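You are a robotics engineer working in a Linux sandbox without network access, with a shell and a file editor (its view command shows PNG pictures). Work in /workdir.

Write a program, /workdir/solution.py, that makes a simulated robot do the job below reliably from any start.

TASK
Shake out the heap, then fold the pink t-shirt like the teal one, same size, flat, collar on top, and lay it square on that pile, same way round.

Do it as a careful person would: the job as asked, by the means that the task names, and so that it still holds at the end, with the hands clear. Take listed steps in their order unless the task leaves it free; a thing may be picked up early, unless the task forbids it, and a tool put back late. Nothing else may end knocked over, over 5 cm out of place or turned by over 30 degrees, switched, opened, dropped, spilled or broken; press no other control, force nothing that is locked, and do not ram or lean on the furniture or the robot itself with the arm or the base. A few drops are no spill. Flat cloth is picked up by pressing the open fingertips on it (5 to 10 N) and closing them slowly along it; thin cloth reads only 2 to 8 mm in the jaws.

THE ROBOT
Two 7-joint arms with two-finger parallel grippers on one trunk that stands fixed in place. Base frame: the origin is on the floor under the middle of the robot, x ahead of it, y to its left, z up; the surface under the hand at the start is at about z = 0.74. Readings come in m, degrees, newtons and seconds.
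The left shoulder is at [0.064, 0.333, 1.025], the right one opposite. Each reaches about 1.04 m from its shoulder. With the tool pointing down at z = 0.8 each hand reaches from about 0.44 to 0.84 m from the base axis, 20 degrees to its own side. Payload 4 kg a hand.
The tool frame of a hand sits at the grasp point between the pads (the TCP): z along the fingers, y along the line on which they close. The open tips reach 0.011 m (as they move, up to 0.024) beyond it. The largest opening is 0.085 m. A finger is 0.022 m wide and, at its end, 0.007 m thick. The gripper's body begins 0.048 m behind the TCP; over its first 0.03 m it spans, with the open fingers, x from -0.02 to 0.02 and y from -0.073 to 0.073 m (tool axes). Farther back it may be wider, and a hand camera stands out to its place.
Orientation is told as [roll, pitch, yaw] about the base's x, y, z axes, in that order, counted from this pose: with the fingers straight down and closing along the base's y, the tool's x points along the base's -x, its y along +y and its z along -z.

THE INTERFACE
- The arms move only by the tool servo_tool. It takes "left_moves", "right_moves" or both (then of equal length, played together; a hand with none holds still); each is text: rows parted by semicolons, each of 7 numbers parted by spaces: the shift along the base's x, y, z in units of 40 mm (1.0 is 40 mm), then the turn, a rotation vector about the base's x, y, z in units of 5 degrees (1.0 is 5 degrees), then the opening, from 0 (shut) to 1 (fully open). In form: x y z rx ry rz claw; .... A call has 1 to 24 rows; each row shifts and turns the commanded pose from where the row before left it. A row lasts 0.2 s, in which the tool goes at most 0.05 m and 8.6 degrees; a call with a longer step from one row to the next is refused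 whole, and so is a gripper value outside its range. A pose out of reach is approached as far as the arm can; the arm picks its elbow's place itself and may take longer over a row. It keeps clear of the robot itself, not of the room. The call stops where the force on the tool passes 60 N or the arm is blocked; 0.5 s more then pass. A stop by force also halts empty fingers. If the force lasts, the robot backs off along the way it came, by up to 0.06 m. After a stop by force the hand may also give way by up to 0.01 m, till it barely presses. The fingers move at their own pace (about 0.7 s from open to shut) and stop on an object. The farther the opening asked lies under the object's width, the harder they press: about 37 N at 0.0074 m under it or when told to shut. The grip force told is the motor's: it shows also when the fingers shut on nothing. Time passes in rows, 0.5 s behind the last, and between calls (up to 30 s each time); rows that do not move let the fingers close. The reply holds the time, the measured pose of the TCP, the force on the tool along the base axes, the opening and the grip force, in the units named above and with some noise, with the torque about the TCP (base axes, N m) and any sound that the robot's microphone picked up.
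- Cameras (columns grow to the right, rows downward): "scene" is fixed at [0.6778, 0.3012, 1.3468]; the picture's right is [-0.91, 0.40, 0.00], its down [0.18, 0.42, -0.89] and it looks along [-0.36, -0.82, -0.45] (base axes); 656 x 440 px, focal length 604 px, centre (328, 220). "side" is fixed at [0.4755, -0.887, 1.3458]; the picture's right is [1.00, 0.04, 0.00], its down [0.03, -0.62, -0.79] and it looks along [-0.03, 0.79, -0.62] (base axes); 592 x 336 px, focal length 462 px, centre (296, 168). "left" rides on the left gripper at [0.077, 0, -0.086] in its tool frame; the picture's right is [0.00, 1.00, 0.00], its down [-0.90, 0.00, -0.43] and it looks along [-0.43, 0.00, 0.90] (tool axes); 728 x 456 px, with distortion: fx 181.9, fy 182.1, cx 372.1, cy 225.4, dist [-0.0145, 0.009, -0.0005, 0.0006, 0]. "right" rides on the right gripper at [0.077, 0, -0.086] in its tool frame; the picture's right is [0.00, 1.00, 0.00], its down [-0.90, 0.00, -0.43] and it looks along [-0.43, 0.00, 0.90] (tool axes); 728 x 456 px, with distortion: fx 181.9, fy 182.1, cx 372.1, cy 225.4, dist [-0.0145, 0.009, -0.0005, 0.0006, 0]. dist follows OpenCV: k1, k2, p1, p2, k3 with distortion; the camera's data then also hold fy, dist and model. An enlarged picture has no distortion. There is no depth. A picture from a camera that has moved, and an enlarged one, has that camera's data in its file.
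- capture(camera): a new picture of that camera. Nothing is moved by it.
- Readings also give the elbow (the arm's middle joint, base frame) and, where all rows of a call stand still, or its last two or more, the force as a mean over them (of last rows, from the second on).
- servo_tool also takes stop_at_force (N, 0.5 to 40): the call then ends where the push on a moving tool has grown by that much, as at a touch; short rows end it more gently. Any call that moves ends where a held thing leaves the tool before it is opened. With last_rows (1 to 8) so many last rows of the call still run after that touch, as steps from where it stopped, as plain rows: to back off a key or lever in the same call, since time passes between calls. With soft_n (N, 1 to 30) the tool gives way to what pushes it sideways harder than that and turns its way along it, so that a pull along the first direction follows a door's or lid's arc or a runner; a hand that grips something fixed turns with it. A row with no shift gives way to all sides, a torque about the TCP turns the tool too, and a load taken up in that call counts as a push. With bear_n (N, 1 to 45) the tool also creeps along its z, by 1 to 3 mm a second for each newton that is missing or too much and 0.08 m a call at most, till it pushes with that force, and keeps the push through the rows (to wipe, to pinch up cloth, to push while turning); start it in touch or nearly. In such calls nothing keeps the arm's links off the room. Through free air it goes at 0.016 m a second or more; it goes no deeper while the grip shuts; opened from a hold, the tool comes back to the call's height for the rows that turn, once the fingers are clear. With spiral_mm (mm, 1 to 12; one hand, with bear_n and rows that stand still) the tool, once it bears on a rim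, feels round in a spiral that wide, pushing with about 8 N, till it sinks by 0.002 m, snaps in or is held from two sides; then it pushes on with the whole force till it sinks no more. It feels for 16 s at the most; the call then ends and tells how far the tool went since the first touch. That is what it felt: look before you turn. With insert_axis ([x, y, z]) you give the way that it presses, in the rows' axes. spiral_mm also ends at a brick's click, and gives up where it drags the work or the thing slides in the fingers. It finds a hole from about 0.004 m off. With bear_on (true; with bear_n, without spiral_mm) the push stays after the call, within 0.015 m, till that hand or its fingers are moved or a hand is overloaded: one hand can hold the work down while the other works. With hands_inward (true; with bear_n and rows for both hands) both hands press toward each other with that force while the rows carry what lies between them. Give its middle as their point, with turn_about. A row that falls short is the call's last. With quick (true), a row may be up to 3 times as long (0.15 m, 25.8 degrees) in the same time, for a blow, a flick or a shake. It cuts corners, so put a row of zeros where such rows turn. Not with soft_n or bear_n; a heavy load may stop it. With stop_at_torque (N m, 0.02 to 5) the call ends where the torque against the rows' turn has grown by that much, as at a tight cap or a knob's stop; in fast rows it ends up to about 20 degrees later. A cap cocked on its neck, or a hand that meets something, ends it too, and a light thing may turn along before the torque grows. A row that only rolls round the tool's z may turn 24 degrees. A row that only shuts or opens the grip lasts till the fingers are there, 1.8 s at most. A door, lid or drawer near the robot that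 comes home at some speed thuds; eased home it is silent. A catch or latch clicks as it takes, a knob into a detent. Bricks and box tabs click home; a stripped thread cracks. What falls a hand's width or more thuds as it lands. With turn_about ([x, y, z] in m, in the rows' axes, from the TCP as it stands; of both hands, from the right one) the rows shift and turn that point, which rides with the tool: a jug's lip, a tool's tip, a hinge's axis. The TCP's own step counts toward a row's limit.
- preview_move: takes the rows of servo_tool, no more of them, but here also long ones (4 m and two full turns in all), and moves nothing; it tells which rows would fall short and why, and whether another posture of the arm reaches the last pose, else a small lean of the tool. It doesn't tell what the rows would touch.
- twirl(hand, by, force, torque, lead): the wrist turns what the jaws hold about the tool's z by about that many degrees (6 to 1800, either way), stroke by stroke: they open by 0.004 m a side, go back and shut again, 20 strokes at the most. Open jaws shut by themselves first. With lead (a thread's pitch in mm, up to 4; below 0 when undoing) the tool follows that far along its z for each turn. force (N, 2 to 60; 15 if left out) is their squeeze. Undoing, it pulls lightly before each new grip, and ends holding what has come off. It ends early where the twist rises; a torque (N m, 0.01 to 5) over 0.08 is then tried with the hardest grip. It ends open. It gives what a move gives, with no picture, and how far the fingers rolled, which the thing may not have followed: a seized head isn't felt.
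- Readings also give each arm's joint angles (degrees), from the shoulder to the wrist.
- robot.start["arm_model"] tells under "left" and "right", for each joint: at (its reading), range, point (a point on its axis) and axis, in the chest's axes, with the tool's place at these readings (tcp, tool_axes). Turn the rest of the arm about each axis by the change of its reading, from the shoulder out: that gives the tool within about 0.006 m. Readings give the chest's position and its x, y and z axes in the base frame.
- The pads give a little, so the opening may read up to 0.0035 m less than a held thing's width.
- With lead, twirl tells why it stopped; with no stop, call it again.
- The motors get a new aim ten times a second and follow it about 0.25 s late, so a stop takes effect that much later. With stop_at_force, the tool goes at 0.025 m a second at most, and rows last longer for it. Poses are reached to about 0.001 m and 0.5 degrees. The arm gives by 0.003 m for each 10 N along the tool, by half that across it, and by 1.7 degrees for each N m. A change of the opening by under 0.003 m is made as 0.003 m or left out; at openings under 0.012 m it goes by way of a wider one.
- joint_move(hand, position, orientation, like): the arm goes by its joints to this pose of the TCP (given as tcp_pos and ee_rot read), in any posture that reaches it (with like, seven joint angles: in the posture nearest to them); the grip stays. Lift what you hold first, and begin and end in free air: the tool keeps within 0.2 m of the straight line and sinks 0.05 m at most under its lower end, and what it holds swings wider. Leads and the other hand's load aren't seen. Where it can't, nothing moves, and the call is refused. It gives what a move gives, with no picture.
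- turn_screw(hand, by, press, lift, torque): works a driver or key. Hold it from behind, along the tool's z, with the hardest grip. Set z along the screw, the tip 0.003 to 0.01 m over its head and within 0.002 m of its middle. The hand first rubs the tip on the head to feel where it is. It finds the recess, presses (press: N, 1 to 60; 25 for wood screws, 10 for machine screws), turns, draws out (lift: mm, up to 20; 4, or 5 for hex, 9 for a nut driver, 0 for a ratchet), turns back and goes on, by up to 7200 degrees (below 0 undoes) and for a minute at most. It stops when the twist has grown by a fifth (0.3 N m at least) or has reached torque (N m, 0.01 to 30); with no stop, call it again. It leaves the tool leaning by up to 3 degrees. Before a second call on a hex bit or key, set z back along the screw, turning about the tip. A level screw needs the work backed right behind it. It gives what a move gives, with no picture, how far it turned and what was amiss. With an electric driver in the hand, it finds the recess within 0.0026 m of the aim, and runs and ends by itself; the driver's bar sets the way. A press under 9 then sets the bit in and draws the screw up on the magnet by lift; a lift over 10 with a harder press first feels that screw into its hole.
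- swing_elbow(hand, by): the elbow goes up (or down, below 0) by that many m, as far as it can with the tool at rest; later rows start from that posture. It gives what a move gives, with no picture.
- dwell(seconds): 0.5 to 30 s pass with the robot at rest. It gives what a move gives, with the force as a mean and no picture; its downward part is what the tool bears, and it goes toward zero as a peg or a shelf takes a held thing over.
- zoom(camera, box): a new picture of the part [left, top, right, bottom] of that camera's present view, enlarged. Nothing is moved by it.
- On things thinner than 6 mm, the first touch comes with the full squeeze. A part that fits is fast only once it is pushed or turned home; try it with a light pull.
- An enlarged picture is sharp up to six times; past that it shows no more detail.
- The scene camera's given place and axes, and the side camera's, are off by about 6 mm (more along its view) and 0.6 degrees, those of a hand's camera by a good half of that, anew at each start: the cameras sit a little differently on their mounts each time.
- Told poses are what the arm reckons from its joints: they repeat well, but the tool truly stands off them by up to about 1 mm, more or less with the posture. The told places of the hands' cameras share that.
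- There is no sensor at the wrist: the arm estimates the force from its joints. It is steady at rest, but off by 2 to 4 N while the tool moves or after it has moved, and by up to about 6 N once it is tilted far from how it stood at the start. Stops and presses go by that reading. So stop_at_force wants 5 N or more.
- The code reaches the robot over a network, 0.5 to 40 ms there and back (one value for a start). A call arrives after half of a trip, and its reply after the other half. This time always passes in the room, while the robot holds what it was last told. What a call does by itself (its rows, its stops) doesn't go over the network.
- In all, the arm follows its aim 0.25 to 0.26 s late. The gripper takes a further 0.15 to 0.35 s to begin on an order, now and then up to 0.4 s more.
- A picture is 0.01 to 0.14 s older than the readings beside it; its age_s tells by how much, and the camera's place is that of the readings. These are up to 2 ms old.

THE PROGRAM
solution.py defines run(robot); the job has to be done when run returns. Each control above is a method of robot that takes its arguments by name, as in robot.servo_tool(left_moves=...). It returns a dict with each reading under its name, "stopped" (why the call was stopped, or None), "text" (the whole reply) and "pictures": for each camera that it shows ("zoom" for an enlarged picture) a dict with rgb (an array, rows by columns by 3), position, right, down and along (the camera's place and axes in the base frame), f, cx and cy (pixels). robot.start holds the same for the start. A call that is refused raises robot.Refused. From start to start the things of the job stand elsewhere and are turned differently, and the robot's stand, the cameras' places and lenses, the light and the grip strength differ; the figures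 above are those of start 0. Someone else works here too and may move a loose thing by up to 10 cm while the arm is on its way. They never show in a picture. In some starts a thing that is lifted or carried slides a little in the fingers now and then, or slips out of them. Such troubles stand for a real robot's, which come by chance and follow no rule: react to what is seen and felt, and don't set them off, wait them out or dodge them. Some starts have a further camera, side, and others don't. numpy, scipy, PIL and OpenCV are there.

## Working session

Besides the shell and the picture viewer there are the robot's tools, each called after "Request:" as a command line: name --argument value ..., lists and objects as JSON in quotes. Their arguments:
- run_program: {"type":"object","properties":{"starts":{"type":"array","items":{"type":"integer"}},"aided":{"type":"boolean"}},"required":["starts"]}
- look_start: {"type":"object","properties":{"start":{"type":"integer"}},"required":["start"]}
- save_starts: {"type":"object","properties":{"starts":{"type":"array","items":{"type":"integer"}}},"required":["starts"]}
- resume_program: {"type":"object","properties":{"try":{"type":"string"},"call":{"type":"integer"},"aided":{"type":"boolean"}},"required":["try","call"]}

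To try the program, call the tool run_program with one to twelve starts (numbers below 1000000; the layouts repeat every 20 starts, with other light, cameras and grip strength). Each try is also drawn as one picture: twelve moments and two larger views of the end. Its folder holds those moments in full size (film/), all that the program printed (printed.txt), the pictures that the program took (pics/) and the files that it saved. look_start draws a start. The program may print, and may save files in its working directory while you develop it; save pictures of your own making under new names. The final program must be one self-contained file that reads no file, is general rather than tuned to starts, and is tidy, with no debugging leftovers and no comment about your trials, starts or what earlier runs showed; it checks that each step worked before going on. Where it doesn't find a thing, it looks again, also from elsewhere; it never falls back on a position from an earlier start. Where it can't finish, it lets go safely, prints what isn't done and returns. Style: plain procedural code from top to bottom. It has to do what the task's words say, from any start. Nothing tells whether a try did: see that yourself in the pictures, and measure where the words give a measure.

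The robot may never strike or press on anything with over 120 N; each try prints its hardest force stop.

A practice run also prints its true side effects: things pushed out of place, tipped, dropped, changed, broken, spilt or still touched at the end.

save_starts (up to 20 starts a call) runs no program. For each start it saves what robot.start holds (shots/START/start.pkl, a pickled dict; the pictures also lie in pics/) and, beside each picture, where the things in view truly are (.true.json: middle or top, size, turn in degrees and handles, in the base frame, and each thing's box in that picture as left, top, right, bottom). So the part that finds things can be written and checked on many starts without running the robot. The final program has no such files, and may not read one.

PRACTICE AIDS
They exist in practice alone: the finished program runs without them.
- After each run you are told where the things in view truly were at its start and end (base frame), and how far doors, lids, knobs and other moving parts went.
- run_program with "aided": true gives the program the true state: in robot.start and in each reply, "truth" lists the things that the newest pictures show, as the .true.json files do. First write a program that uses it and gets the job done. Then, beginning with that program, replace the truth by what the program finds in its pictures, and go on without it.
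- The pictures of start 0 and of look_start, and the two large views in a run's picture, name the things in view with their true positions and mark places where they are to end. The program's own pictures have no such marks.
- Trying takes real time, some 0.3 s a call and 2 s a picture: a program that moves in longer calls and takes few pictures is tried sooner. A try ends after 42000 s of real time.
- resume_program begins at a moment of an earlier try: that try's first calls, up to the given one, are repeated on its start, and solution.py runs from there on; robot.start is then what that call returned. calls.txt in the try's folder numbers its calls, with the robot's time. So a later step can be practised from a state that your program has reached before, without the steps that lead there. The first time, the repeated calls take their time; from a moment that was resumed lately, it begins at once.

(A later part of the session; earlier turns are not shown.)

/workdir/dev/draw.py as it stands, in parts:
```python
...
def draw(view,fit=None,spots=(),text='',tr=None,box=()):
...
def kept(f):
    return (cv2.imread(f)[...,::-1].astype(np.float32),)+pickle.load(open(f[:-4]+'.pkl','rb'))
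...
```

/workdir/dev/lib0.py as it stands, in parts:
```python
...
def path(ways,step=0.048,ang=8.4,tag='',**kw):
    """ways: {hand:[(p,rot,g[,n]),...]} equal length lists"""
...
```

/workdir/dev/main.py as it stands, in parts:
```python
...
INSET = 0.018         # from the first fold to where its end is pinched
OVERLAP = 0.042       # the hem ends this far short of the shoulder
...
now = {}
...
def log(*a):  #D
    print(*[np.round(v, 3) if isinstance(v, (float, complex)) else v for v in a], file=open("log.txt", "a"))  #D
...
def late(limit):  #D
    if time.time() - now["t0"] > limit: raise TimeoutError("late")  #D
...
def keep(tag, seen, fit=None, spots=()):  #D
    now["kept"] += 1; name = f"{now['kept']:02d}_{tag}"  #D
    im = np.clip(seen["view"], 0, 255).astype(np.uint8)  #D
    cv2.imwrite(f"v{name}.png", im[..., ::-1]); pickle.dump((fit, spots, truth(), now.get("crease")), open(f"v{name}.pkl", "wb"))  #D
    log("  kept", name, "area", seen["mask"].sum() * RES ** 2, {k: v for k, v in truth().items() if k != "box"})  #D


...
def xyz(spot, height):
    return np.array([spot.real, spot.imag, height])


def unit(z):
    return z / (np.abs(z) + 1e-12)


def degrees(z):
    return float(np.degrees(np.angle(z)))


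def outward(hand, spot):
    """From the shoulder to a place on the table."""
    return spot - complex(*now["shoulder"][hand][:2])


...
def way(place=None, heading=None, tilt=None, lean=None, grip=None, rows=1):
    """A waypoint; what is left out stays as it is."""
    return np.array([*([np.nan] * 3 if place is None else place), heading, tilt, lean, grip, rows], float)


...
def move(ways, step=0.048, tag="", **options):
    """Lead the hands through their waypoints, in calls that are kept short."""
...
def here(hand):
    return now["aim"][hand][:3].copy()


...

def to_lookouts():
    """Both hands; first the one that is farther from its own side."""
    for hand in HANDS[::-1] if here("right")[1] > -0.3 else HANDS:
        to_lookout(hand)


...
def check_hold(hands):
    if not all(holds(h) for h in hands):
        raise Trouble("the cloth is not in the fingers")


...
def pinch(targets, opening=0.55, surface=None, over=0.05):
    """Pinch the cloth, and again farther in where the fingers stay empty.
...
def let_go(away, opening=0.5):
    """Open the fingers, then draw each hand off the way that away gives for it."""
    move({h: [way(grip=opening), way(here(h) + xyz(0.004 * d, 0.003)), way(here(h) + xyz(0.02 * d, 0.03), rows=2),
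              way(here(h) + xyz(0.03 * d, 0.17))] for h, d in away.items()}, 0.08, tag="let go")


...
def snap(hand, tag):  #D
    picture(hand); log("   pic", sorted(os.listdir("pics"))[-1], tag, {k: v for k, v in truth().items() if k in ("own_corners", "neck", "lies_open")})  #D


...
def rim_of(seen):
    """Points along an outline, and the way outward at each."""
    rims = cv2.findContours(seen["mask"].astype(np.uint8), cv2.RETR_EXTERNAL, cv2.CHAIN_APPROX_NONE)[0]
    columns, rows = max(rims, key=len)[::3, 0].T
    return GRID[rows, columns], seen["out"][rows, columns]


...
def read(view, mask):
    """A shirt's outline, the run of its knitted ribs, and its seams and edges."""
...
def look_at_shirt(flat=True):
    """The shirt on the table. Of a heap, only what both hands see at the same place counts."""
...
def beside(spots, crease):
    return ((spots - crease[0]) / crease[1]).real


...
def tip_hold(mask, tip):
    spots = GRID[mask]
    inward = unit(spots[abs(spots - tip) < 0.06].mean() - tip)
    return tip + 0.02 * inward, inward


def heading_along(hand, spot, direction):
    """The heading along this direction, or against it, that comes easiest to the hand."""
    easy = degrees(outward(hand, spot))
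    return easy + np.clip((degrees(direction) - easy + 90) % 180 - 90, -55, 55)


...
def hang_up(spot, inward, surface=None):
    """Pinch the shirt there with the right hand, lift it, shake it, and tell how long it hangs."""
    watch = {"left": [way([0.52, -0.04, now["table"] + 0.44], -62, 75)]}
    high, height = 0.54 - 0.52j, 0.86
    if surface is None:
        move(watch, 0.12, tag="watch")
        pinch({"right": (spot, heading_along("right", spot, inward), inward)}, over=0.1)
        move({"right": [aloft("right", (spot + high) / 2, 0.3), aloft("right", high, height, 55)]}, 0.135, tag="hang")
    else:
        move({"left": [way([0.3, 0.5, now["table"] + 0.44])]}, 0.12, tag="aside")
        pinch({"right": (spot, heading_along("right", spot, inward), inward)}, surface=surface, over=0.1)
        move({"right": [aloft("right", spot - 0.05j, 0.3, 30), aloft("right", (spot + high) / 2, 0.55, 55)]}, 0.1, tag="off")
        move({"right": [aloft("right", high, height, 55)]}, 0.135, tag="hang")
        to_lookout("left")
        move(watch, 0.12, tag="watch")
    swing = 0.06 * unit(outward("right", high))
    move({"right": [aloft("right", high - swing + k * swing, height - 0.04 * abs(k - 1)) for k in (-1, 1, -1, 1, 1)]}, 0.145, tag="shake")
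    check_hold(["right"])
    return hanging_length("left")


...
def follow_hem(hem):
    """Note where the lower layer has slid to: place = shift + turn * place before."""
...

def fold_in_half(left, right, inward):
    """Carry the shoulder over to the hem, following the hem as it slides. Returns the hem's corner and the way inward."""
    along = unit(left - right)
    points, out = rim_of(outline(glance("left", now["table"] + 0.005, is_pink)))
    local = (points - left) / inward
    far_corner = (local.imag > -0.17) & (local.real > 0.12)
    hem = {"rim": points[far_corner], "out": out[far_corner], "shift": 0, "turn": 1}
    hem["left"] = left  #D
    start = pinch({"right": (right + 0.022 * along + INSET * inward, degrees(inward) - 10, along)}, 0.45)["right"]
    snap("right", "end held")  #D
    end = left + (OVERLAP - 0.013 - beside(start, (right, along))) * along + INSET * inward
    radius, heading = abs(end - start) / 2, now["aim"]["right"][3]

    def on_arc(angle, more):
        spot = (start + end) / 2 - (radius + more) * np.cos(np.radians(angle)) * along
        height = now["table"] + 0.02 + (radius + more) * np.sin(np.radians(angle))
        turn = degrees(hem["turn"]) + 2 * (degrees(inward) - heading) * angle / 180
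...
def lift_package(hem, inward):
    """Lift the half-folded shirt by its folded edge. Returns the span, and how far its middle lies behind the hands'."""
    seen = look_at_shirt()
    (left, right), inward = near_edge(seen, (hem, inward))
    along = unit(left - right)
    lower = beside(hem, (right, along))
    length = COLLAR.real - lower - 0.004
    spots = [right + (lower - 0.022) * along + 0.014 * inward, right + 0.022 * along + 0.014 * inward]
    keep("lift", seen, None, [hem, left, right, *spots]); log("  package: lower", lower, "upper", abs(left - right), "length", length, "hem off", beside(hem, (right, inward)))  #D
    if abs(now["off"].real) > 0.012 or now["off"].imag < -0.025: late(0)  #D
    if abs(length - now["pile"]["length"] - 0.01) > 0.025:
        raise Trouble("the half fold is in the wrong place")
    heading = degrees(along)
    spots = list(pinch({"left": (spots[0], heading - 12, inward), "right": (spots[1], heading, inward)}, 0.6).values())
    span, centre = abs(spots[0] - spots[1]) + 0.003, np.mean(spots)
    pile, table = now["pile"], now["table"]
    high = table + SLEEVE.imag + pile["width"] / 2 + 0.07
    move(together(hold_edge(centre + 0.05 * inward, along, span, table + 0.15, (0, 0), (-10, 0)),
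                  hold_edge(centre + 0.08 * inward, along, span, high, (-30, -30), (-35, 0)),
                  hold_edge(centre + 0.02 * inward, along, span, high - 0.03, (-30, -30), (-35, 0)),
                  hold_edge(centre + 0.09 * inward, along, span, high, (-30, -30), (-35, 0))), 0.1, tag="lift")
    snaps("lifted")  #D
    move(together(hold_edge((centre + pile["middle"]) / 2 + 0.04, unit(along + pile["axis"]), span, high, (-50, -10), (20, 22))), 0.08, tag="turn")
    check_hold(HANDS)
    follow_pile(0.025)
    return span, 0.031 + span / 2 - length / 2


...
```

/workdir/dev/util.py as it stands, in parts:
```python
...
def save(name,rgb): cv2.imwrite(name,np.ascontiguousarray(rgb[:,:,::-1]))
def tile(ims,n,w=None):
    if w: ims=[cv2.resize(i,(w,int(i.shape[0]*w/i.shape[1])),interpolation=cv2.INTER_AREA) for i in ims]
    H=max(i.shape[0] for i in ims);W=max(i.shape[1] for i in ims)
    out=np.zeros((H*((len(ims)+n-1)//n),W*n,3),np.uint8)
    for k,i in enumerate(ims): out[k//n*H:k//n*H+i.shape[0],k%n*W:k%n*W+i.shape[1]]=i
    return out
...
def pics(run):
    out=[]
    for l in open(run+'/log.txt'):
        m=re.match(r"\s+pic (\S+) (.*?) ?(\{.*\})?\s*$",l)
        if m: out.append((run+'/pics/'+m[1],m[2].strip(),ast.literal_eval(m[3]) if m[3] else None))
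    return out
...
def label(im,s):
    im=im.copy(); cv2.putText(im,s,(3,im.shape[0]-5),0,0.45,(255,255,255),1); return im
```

View /workdir/view/a.png

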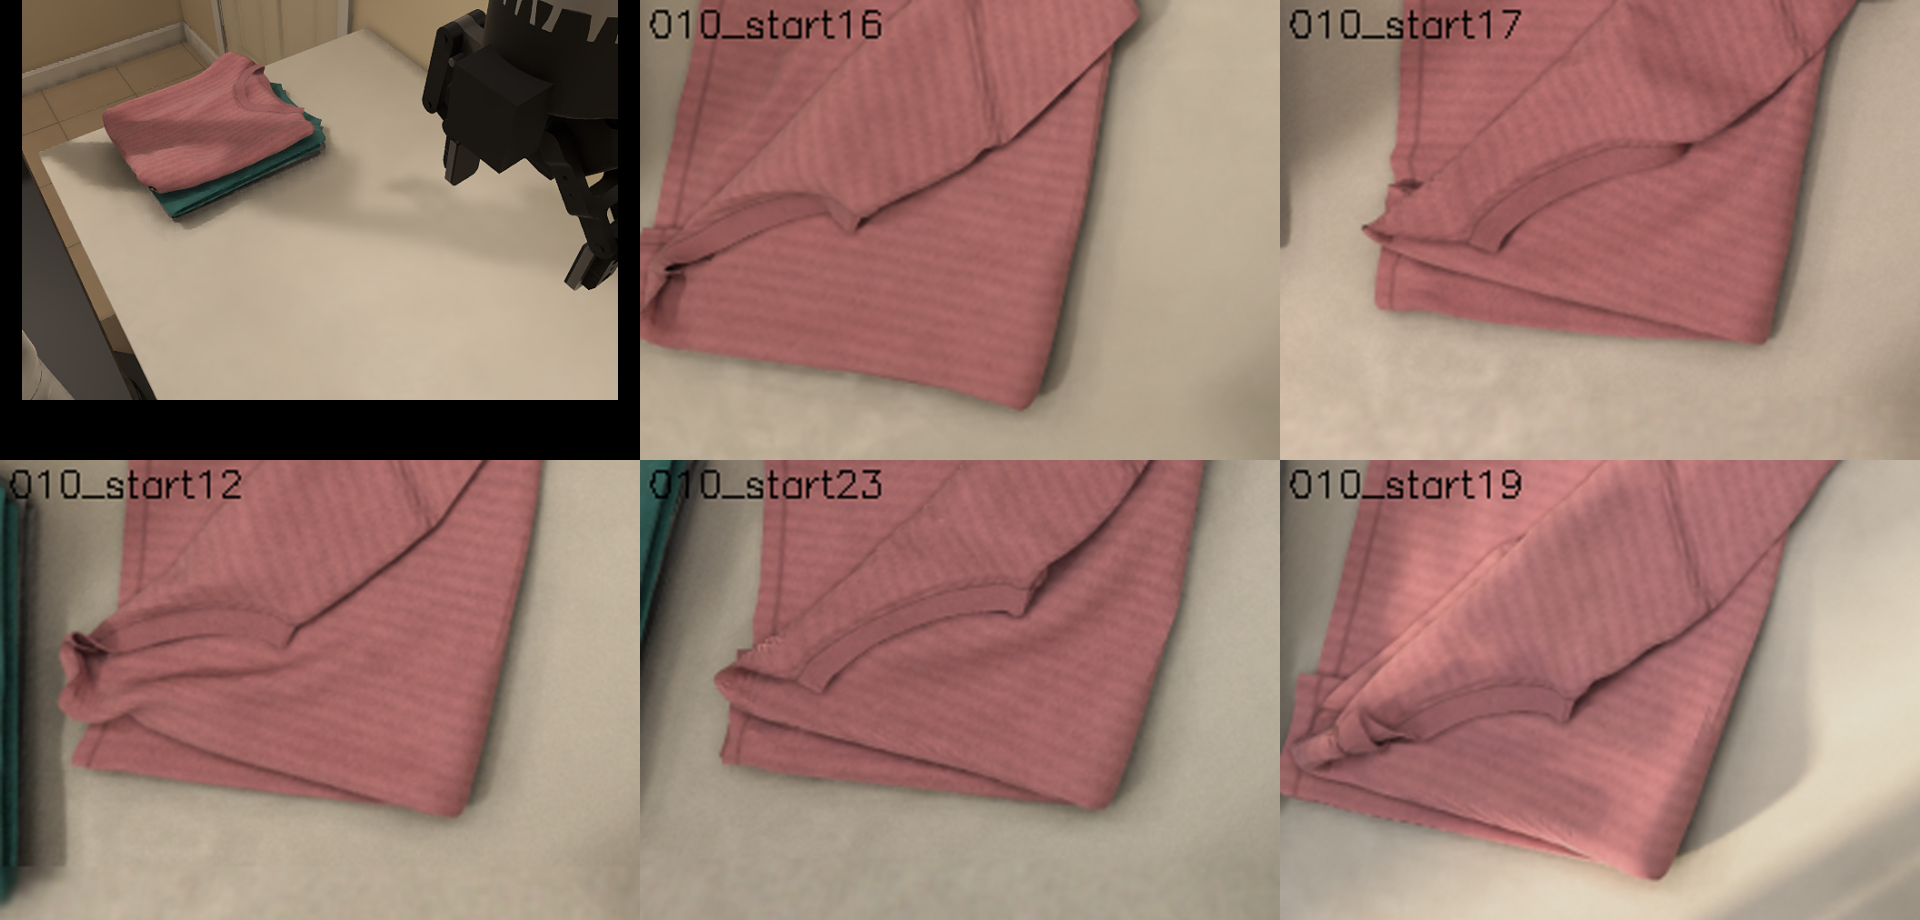

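View /workdir/runs/010_start16/film.png

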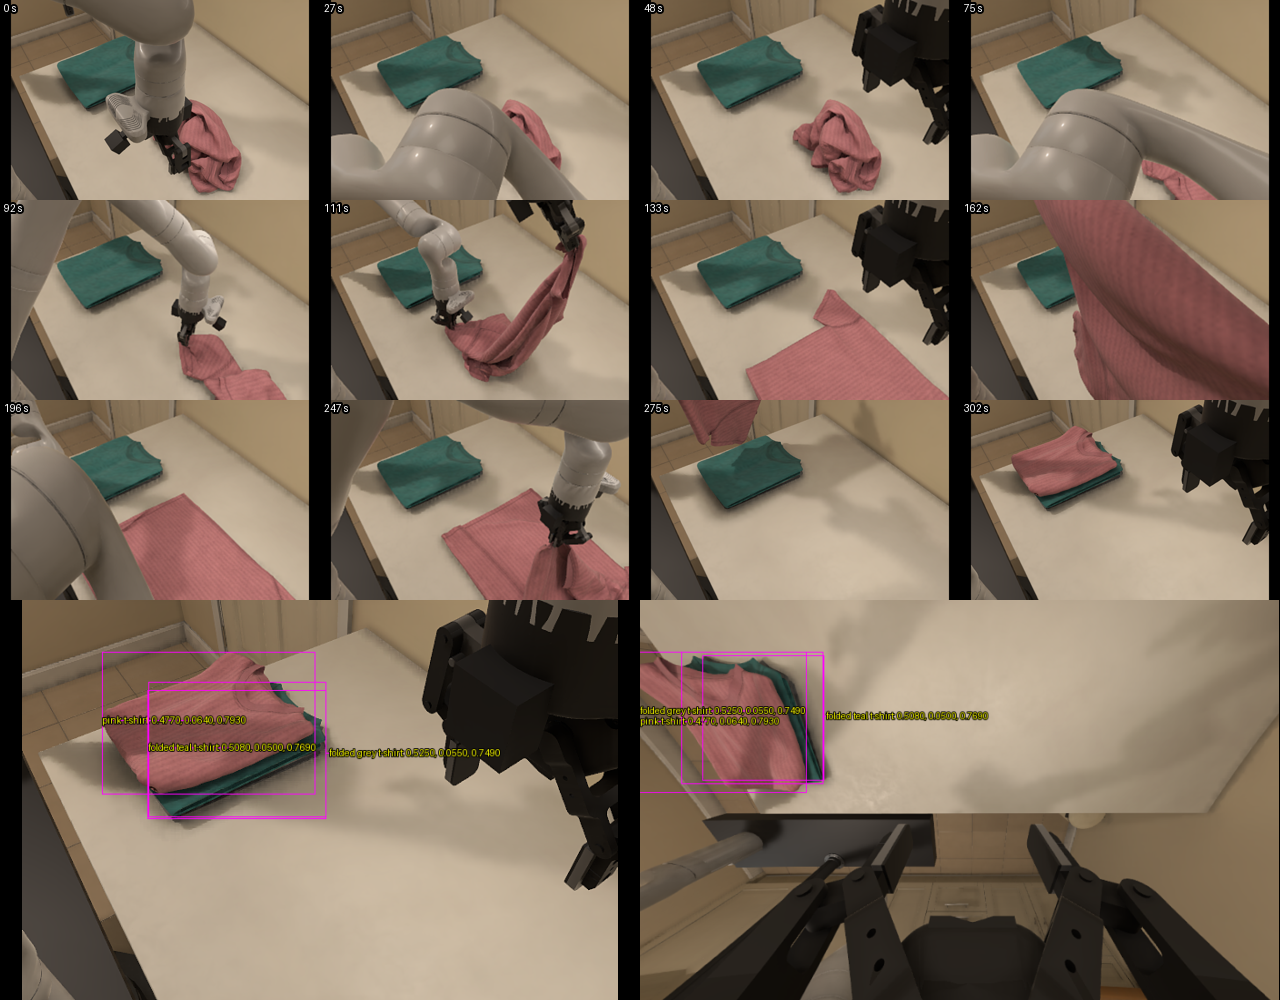

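```bash
cd /workdir; python3 - <<'EOF'
s=open('dev/main.py').read()
a=s.index('    start = pinch({"right": (right + 0.022 * along + INSET'); b=s.index('    check_hold(["right"])\n    let_go({"right": along}')
s=s[:a]+'''    start = pinch({"right": (right + 0.014 * along + 0.042 * inward, degrees(inward), along)}, 0.5)["right"]
    snap("right", "end held")  #D
    end = left + (OVERLAP - 0.013 - beside(start, (right, along))) * along + 0.042 * inward
    heading = now["aim"]["right"][3]

    def on_arc(share, aside, height):
        spot = start + (end - start) * share + aside * inward
        return way(xyz(hem["shift"] + hem["turn"] * spot, now["table"] + height), heading + degrees(hem["turn"]), 0)

    for stage in (((0.05, 0.02, 0.11), (0.25, 0.08, 0.21), (0.5, 0.14, 0.27), (0.7, 0.14, 0.29), (0.85, 0.10, 0.235)),
                  ((0.95, 0.04, 0.15), (1, -0.015, 0.06)), ((1, 0, 0.02),)):
        move({"right": [on_arc(*point) for point in stage]}, 0.07, tag="carry")
        follow_hem(hem)
        snap("scene", "carry")  #D
        now["off"] = (complex(*here("right")[:2]) - hem["shift"]) / hem["turn"] - end; log("  off", now["off"])  #D
'''+s[b:]
s=s.replace('''    if abs(now["off"].real) > 0.012 or now["off"].imag < -0.025: late(0)  #D''','''    snap("scene", "half done"); late(0)  #D''')
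open('dev/main.py','w').write(s)
EOF
cat > dev/j.sh <<'EOF'
#!/bin/bash
# summary of the newest run
cd /workdir; r=${1:-$(ls -d runs/* | tail -1)}; echo $r; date
grep "slid\|  off\|package\|TROUBLE\|SHORT\|REFUSED\|Error\|result\|again\|lay {\|NOTE" $r/log.txt | grep -v "^   pic\|kept" | cut -c1-260
grep "kept" $r/log.txt | tail -1 | cut -c1-420
python3 - "$r" <<'PY'
import sys,glob; sys.path.insert(0,'/workdir/dev')
import draw,util,cv2,numpy as np
r=sys.argv[1]; ims=[]; big=[]
for f in sorted(glob.glob(r+'/v*.png')):
    tag=f.split('/v')[-1][3:-4]
    if tag in('pile','half'): continue
    v,fit,spots,tr,cr=draw.kept(f)
    if tag=='hover': ims.append(draw.draw(v,fit,spots,tag,tr,(0.2,0.9,-0.86,-0.1)))
    else: big.append(cv2.resize(draw.draw(v,fit,spots,tag,tr,(0.26,0.9,-0.3,0.34) if tag=='result' else (0.26,0.9,-0.74,-0.1)),(600,600),interpolation=cv2.INTER_CUBIC))
sc=[util.label(cv2.imread(p[0])[...,::-1].copy(),p[1]) for p in util.pics(r) if 'scene' in p[0]]
rows=[util.tile(x,n,w) for x,n,w in((ims,6,300),(sc,5,360),(big,3,600)) if x]
util.save('/workdir/view/a.png',np.vstack(rows))
PY
EOF
chmod +x dev/j.sh; cp dev/main.py solution.py
```

```text
(no output)
```

Request:
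resume_program --try "010_start17" --call 129 --aided true

```text
start 17: the program ran to its end; ended at 251 s after 34 calls; force stops 0; side effects: none; picture: runs/012_start17/film.png
truly, at the start (base frame, m): pink t-shirt middle [0.57, -0.42, 0.783], its own corners (two of the hem, then the upper outer ends) [[0.562, -0.305, 0.742], [0.548, -0.368, 0.741], [0.439, -0.434, 0.751], [0.508, -0.374, 0.741]], the middle of its top edge [0.552, -0.495, 0.763], 13% lying open; folded teal t-shirt middle [0.578, 0.038, 0.769], turned -88.0 degrees; folded grey t-shirt middle [0.595, 0.044, 0.749], turned -91.0 degrees
truly, at the end (base frame, m): pink t-shirt middle [0.538, -0.385, 0.754], its own corners (two of the hem, then the upper outer ends) [[0.459, -0.253, 0.745], [0.729, -0.24, 0.742], [0.63, -0.488, 0.752], [0.504, -0.255, 0.751]], the middle of its top edge [0.441, -0.287, 0.792], 32% lying open; folded teal t-shirt middle [0.578, 0.038, 0.769], turned -88.0 degrees
and_lay(left, right, inward, gap))  #D
          ~~~~~~~~~~~~^^^^^^^^^^^^^^^^^^^^^^^^^^
  File "solution.py", line 1173, in fold_and_lay
    span, along = lift_package(*fold_in_half(left, right, inward))
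                  ~~~~~~~~~~~~^^^^^^^^^^^^^^^^^^^^^^^^^^^^^^^^^^^^
  File "solution.py", line 1075, in lift_package
    snap("scene", "half done"); late(0)  #D
                                ~~~~^^^
  File "solution.py", line 51, in late
    if time.time() - now["t0"] > limit: raise TimeoutError("late")  #D
                                        ^^^^^^^^^^^^^^^^^^^^^^^^^^
TimeoutError: late
```

```bash
/workdir/dev/j.sh
```

```text
runs/012_start17
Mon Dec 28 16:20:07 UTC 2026
  slid 0.964 (-0.006-0.011j) 0.223
  off (0.107-0.087j)
  slid 0.964 (-0.01-0.014j) 1.114
  off (-0.01+0.002j)
  slid 0.962 (-0.01-0.014j) 1.114
  off -0j
  slid 0.964 (-0.01-0.015j) 1.337
  package: lower 0.262 upper 0.307 length 0.41 hem off 0.005
    span, along = lift_package(*fold_in_half(left, right, inward))
  File "solution.py", line 1075, in lift_package
    if time.time() - now["t0"] > limit: raise TimeoutError("late")  #D
TimeoutError: late
  kept 07_lift area 0.109 {'name': 'pink t-shirt', 'centre': [0.538, -0.385, 0.754], 'corners': [[0.381, -0.511, 0.763], [0.761, -0.518, 0.741], [0.741, -0.24, 0.742], [0.365, -0.218, 0.758]], 'top_z': 0.8, 'own_corners': [[0.459, -0.253, 0.745], [0.729, -0.24, 0.742], [0.63, -0.488, 0.752], [0.504, -0.255, 0.751]], 'lies_open': 0.32, 'neck': [0.441, -0.287, 0.792]}
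```

View /workdir/view/a.png

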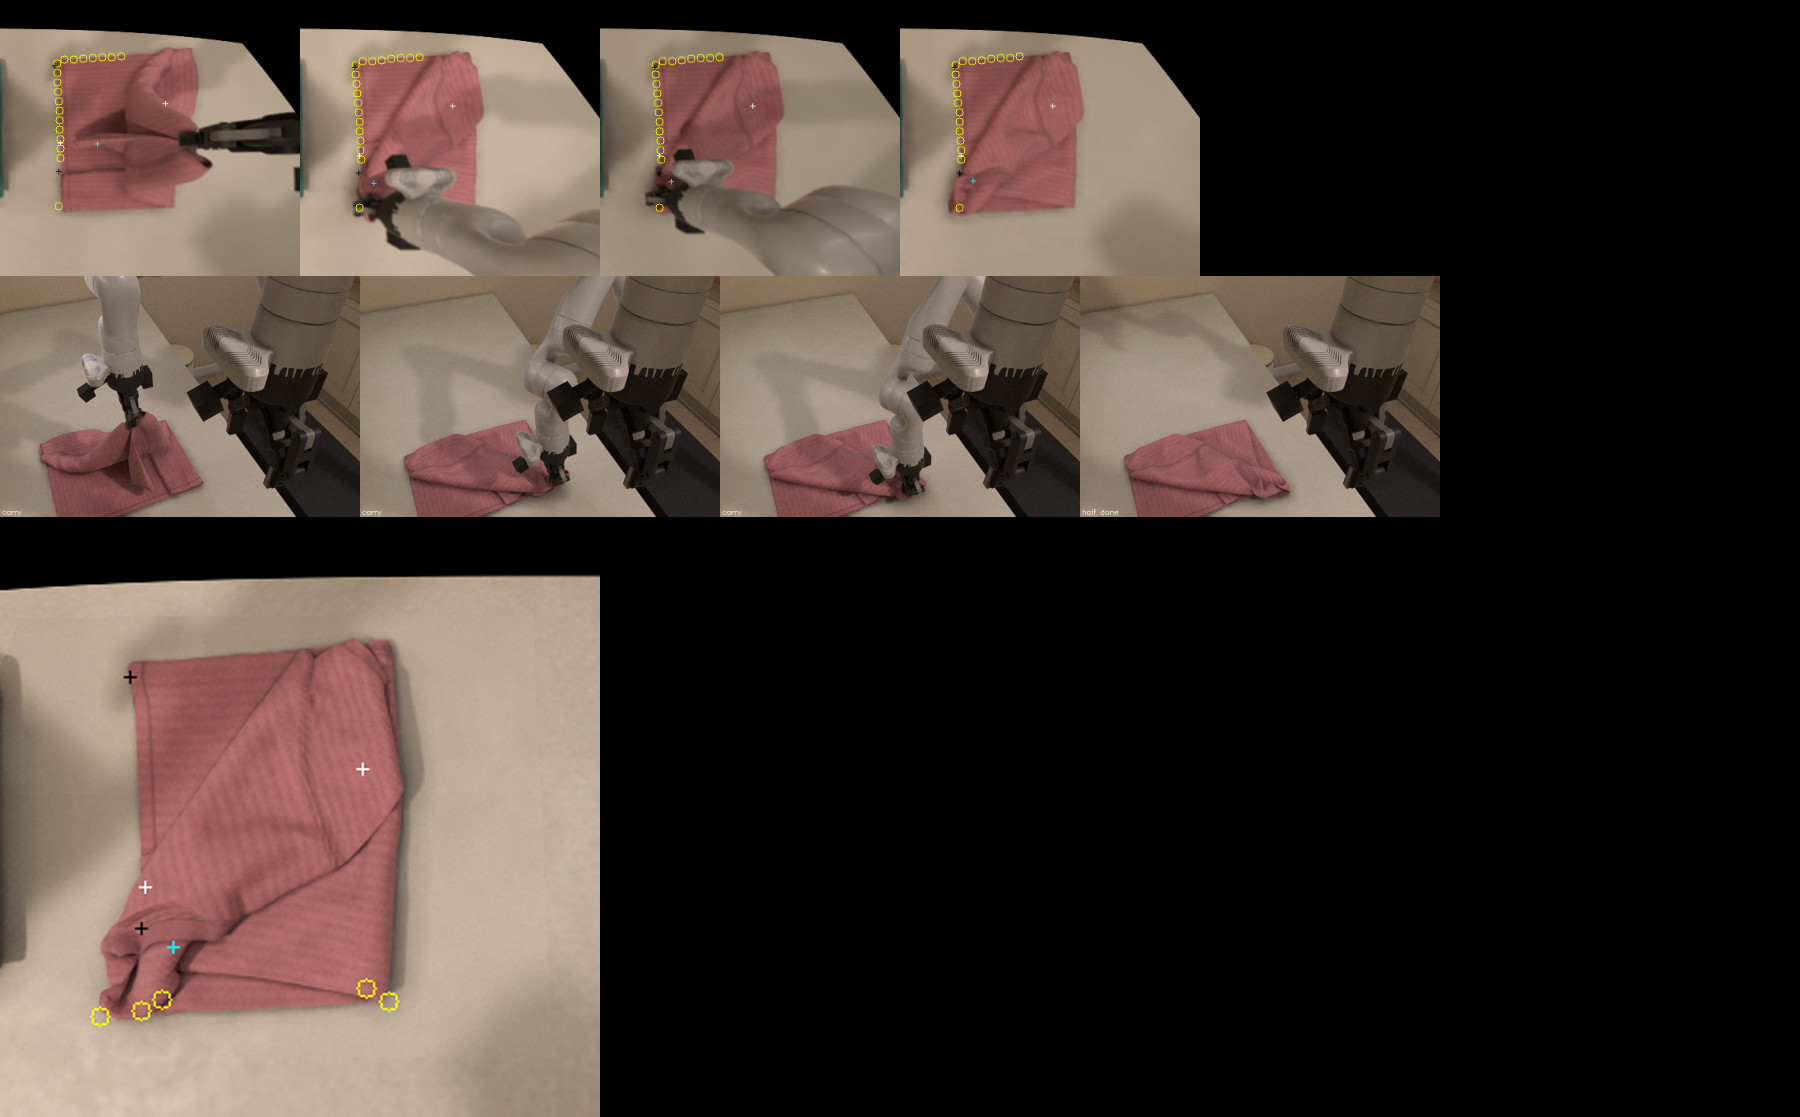

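```bash
cd /workdir; python3 - <<'EOF'
s=open('dev/main.py').read()
s=s.replace('''right + 0.014 * along + 0.042 * inward, degrees(inward), along)}, 0.5)''','''right + 0.02 * along + 0.016 * inward, degrees(inward), along)}, 0.45)''')
s=s.replace('''beside(start, (right, along))) * along + 0.042 * inward''','''beside(start, (right, along))) * along + 0.016 * inward''')
a=s.index('    for stage in (((0.05'); b=s.index('        move({"right": [on_arc(*point)')
s=s[:a]+'''    for stage in (((0.05, 0.01, 0.11), (0.25, 0.05, 0.20), (0.5, 0.09, 0.24), (0.7, 0.09, 0.24), (0.88, 0.05, 0.21)),
                  ((0.96, 0.02, 0.12), (1, 0, 0.05)), ((1, 0, 0.02),)):
'''+s[b:]
s=s.replace('''    to_lookouts()
    follow_hem(hem)
    return hem["shift"]''','''    tip = complex(*here("right")[:2]) - 0.01 * along
    carry_sleeve(tip, hem["turn"] * inward)
    to_lookouts()
    follow_hem(hem)
    return hem["shift"]''')
s=s.replace('''def fold_in_half(''','''def carry_sleeve(corner, inward):
    """Bring the far sleeve over as well, swinging it round the shoulder that already lies on the hem."""
    seen = look_at_shirt()
    rim = rim_of(seen)[0]
    spot, into = tip_hold(seen["mask"], rim[(rim / (inward * np.exp(-1j * np.radians(70)))).real.argmax()])
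    keep("sleeve", seen, None, [corner, spot]); snap("scene", "sleeve")  #D
    spot = pinch({"right": (spot, heading_along("right", spot, into), into)}, 0.45)["right"]
    span, turn = abs(spot - corner), np.angle(inward * np.exp(-1j * np.radians(9)) / (spot - corner))
    log("  NOTE sleeve span", span, "turn", np.degrees(turn))  #D
    ways = []
    for share, height in ((0.08, 0.1), (0.3, 0.17), (0.6, 0.18), (0.85, 0.12), (1, 0.025)):
        place = corner + unit(spot - corner) * np.exp(1j * turn * share) * np.sqrt(span ** 2 - height ** 2)
        ways.append(way(xyz(place, now["table"] + height), degrees(outward("right", place)), 0, 0))
    move({"right": ways}, 0.07, tag="sleeve")
    snap("scene", "sleeve over")  #D
    check_hold(["right"])
    let_go({"right": 0.5 * inward})


def fold_in_half(''')
open('dev/main.py','w').write(s)
EOF
cp dev/main.py solution.py
```

```text
(no output)
```

Request:
resume_program --try "010_start17" --call 129 --aided true

```text
start 17: the program ran to its end; ended at 265 s after 48 calls; force stops 0; side effects: none; picture: runs/013_start17/film.png
truly, at the start (base frame, m): pink t-shirt middle [0.57, -0.42, 0.783], its own corners (two of the hem, then the upper outer ends) [[0.562, -0.305, 0.742], [0.548, -0.368, 0.741], [0.439, -0.434, 0.751], [0.508, -0.374, 0.741]], the middle of its top edge [0.552, -0.495, 0.763], 13% lying open; folded teal t-shirt middle [0.578, 0.038, 0.769], turned -88.0 degrees; folded grey t-shirt middle [0.595, 0.044, 0.749], turned -91.0 degrees
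truly, at the end (base frame, m): pink t-shirt middle [0.623, -0.364, 0.754], its own corners (two of the hem, then the upper outer ends) [[0.464, -0.279, 0.747], [0.725, -0.208, 0.742], [0.801, -0.346, 0.754], [0.582, -0.32, 0.762]], the middle of its top edge [0.523, -0.393, 0.759], 28% lying open; folded teal t-shirt middle [0.578, 0.038, 0.769], turned -88.0 degrees
y(left, right, inward, gap))  #D
          ~~~~~~~~~~~~^^^^^^^^^^^^^^^^^^^^^^^^^^
  File "solution.py", line 1194, in fold_and_lay
    span, along = lift_package(*fold_in_half(left, right, inward))
                  ~~~~~~~~~~~~^^^^^^^^^^^^^^^^^^^^^^^^^^^^^^^^^^^^
  File "solution.py", line 1090, in lift_package
    (left, right), inward = near_edge(seen, (hem, inward))
                            ~~~~~~~~~^^^^^^^^^^^^^^^^^^^^^
  File "solution.py", line 994, in near_edge
    raise Trouble("the folded edge is not where it was laid")
<run_path>.Trouble: the folded edge is not where it was laid
```

```bash
/workdir/dev/j.sh
```

```text
runs/013_start17
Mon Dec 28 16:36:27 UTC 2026
  slid 0.967 (-0.006-0.008j) 0.446
  off (0.057-0.069j)
  slid 0.966 (-0.006-0.008j) 0.446
  off -0j
  slid 0.965 (-0.006-0.007j) 0.223
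  off (-0-0.001j)
  NOTE sleeve span 0.482 turn 37.183
  slid 0.752 (-0.009-0.04j) 10.695
    span, along = lift_package(*fold_in_half(left, right, inward))
  File "solution.py", line 1090, in lift_package
  kept 07_hover area 0.101 {'name': 'pink t-shirt', 'centre': [0.623, -0.364, 0.754], 'corners': [[0.388, -0.316, 0.774], [0.576, -0.564, 0.752], [0.842, -0.335, 0.757], [0.738, -0.206, 0.742]], 'top_z': 0.797, 'own_corners': [[0.464, -0.279, 0.747], [0.725, -0.208, 0.742], [0.801, -0.346, 0.754], [0.582, -0.32, 0.762]], 'lies_open': 0.28, 'neck': [0.523, -0.393, 0.759]}
```

View /workdir/view/a.png

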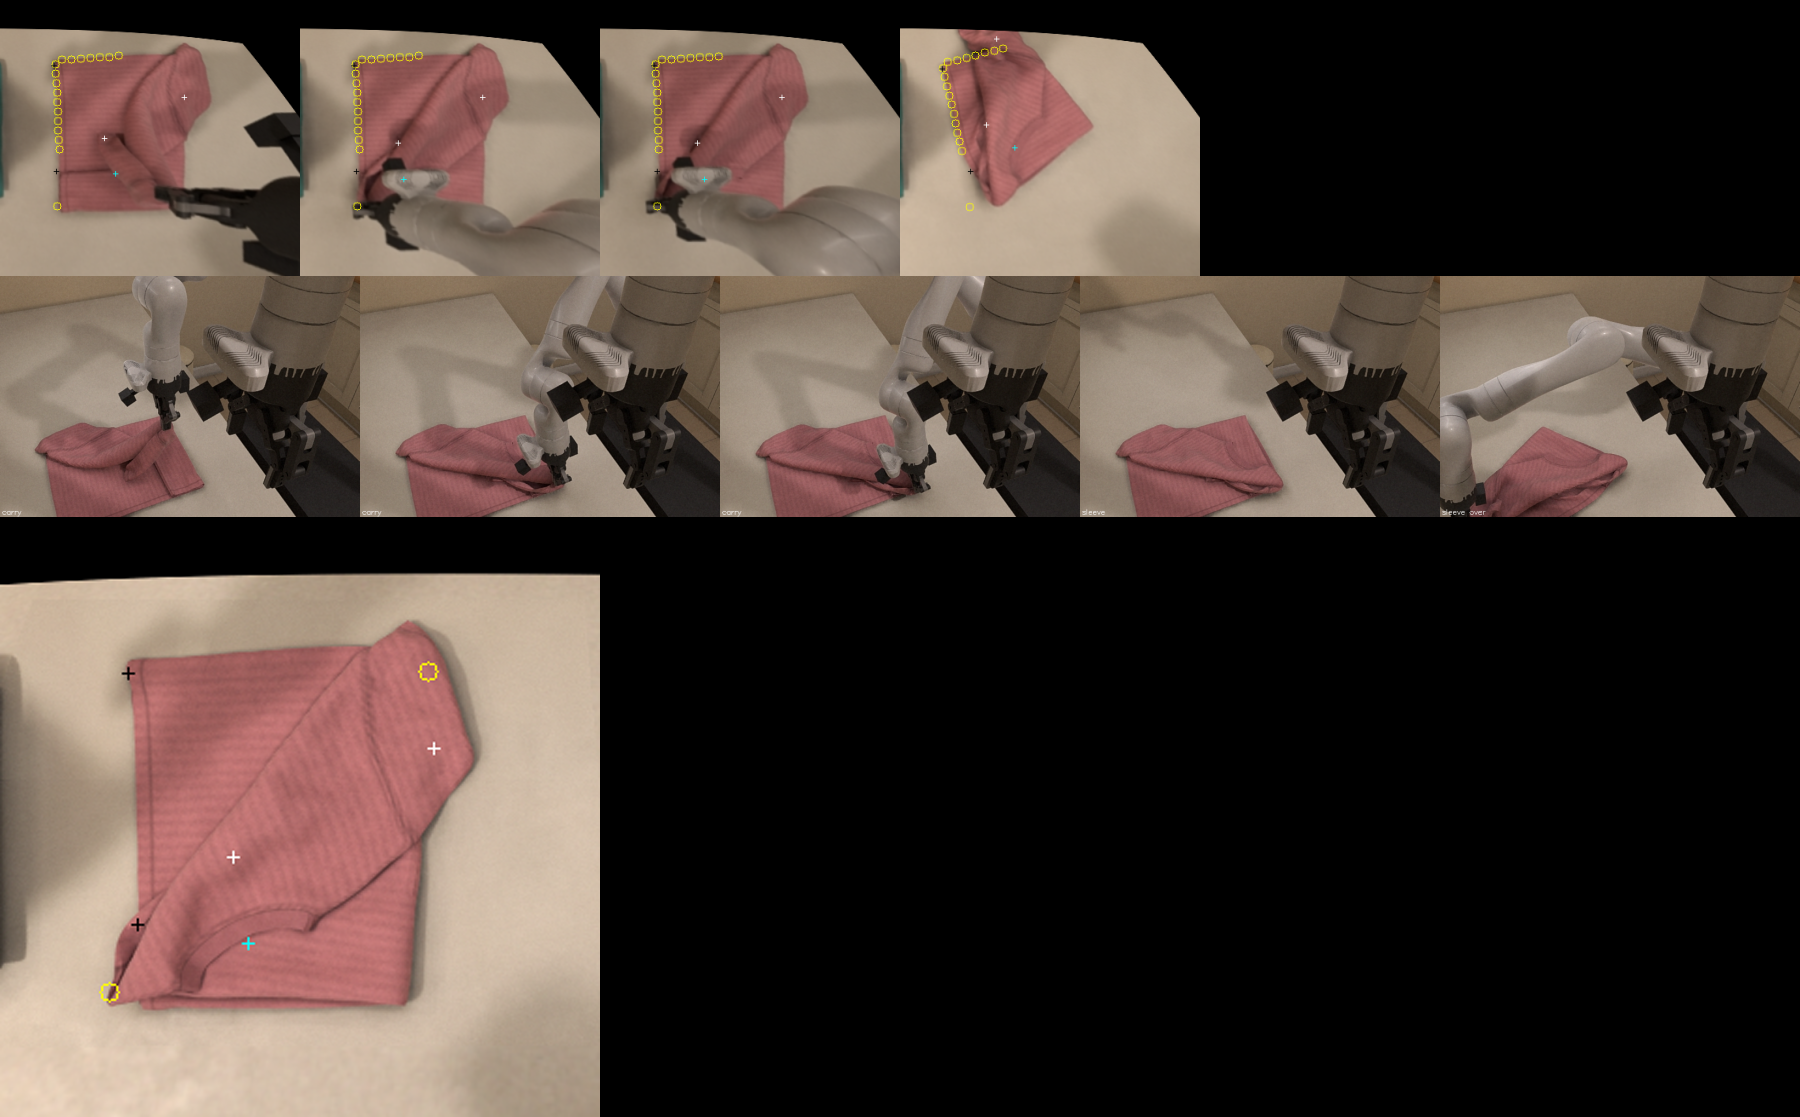

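```bash
cd /workdir; sed -i 's/np.exp(-1j \* np.radians(70))/np.exp(-1j * np.radians(88))/; s/np.exp(-1j \* np.radians(9)) \/ (spot - corner)/np.exp(-1j * np.radians(13)) \/ (spot - corner)/' dev/main.py
python3 - <<'EOF'
s=open('/workdir/dev/main.py').read()
s=s.replace('''    carry_sleeve(tip, hem["turn"] * inward)
    to_lookouts()
    follow_hem(hem)
''','''    carry_sleeve(tip, hem["turn"] * inward)
    keep("flat", look_at_shirt())  #D
    to_lookouts()
    follow_hem(hem)
''')
s=s.replace('''    move({"right": ways}, 0.07, tag="sleeve")
''','''    move({"right": ways[:3]}, 0.07, tag="sleeve"); snap("scene", "sleeve mid")  #D
    move({"right": ways[3:]}, 0.07, tag="sleeve")
''')
open('/workdir/dev/main.py','w').write(s)
EOF
cp dev/main.py solution.py
```

```text
(no output)
```

Request:
resume_program --try "010_start17" --call 129 --aided true

```text
start 17: the program ran to its end; ended at 268 s after 57 calls; force stops 0; side effects: none; picture: runs/014_start17/film.png
truly, at the start (base frame, m): pink t-shirt middle [0.57, -0.42, 0.783], its own corners (two of the hem, then the upper outer ends) [[0.562, -0.305, 0.742], [0.548, -0.368, 0.741], [0.439, -0.434, 0.751], [0.508, -0.374, 0.741]], the middle of its top edge [0.552, -0.495, 0.763], 13% lying open; folded teal t-shirt middle [0.578, 0.038, 0.769], turned -88.0 degrees; folded grey t-shirt middle [0.595, 0.044, 0.749], turned -91.0 degrees
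truly, at the end (base frame, m): pink t-shirt middle [0.569, -0.38, 0.751], its own corners (two of the hem, then the upper outer ends) [[0.465, -0.242, 0.748], [0.732, -0.221, 0.742], [0.801, -0.312, 0.749], [0.54, -0.29, 0.746]], the middle of its top edge [0.529, -0.371, 0.759], 35% lying open; folded teal t-shirt middle [0.578, 0.038, 0.769], turned -88.0 degrees
and_lay(left, right, inward, gap))  #D
          ~~~~~~~~~~~~^^^^^^^^^^^^^^^^^^^^^^^^^^
  File "solution.py", line 1196, in fold_and_lay
    span, along = lift_package(*fold_in_half(left, right, inward))
                  ~~~~~~~~~~~~^^^^^^^^^^^^^^^^^^^^^^^^^^^^^^^^^^^^
  File "solution.py", line 1098, in lift_package
    snap("scene", "half done"); late(0)  #D
                                ~~~~^^^
  File "solution.py", line 51, in late
    if time.time() - now["t0"] > limit: raise TimeoutError("late")  #D
                                        ^^^^^^^^^^^^^^^^^^^^^^^^^^
TimeoutError: late
```

```bash
/workdir/dev/j.sh
```

```text
runs/014_start17
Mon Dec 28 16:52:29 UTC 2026
  slid 0.968 (-0.004-0.004j) -0.446
  off (0.055-0.073j)
  slid 0.968 (-0.004-0.004j) -0.446
  off 0j
  slid 0.969 (-0.004-0.004j) -0.446
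  off 0j
  NOTE sleeve span 0.451 turn 43.955
  slid 0.756 (-0.005-0.008j) 3.119
  package: lower 0.296 upper 0.295 length 0.376 hem off 0.004
    span, along = lift_package(*fold_in_half(left, right, inward))
  File "solution.py", line 1098, in lift_package
    if time.time() - now["t0"] > limit: raise TimeoutError("late")  #D
TimeoutError: late
  kept 09_lift area 0.119 {'name': 'pink t-shirt', 'centre': [0.569, -0.38, 0.751], 'corners': [[0.368, -0.252, 0.742], [0.401, -0.537, 0.762], [0.77, -0.511, 0.742], [0.745, -0.221, 0.742]], 'top_z': 0.795, 'own_corners': [[0.465, -0.242, 0.748], [0.732, -0.221, 0.742], [0.801, -0.312, 0.749], [0.54, -0.29, 0.746]], 'lies_open': 0.35, 'neck': [0.529, -0.371, 0.759]}
```

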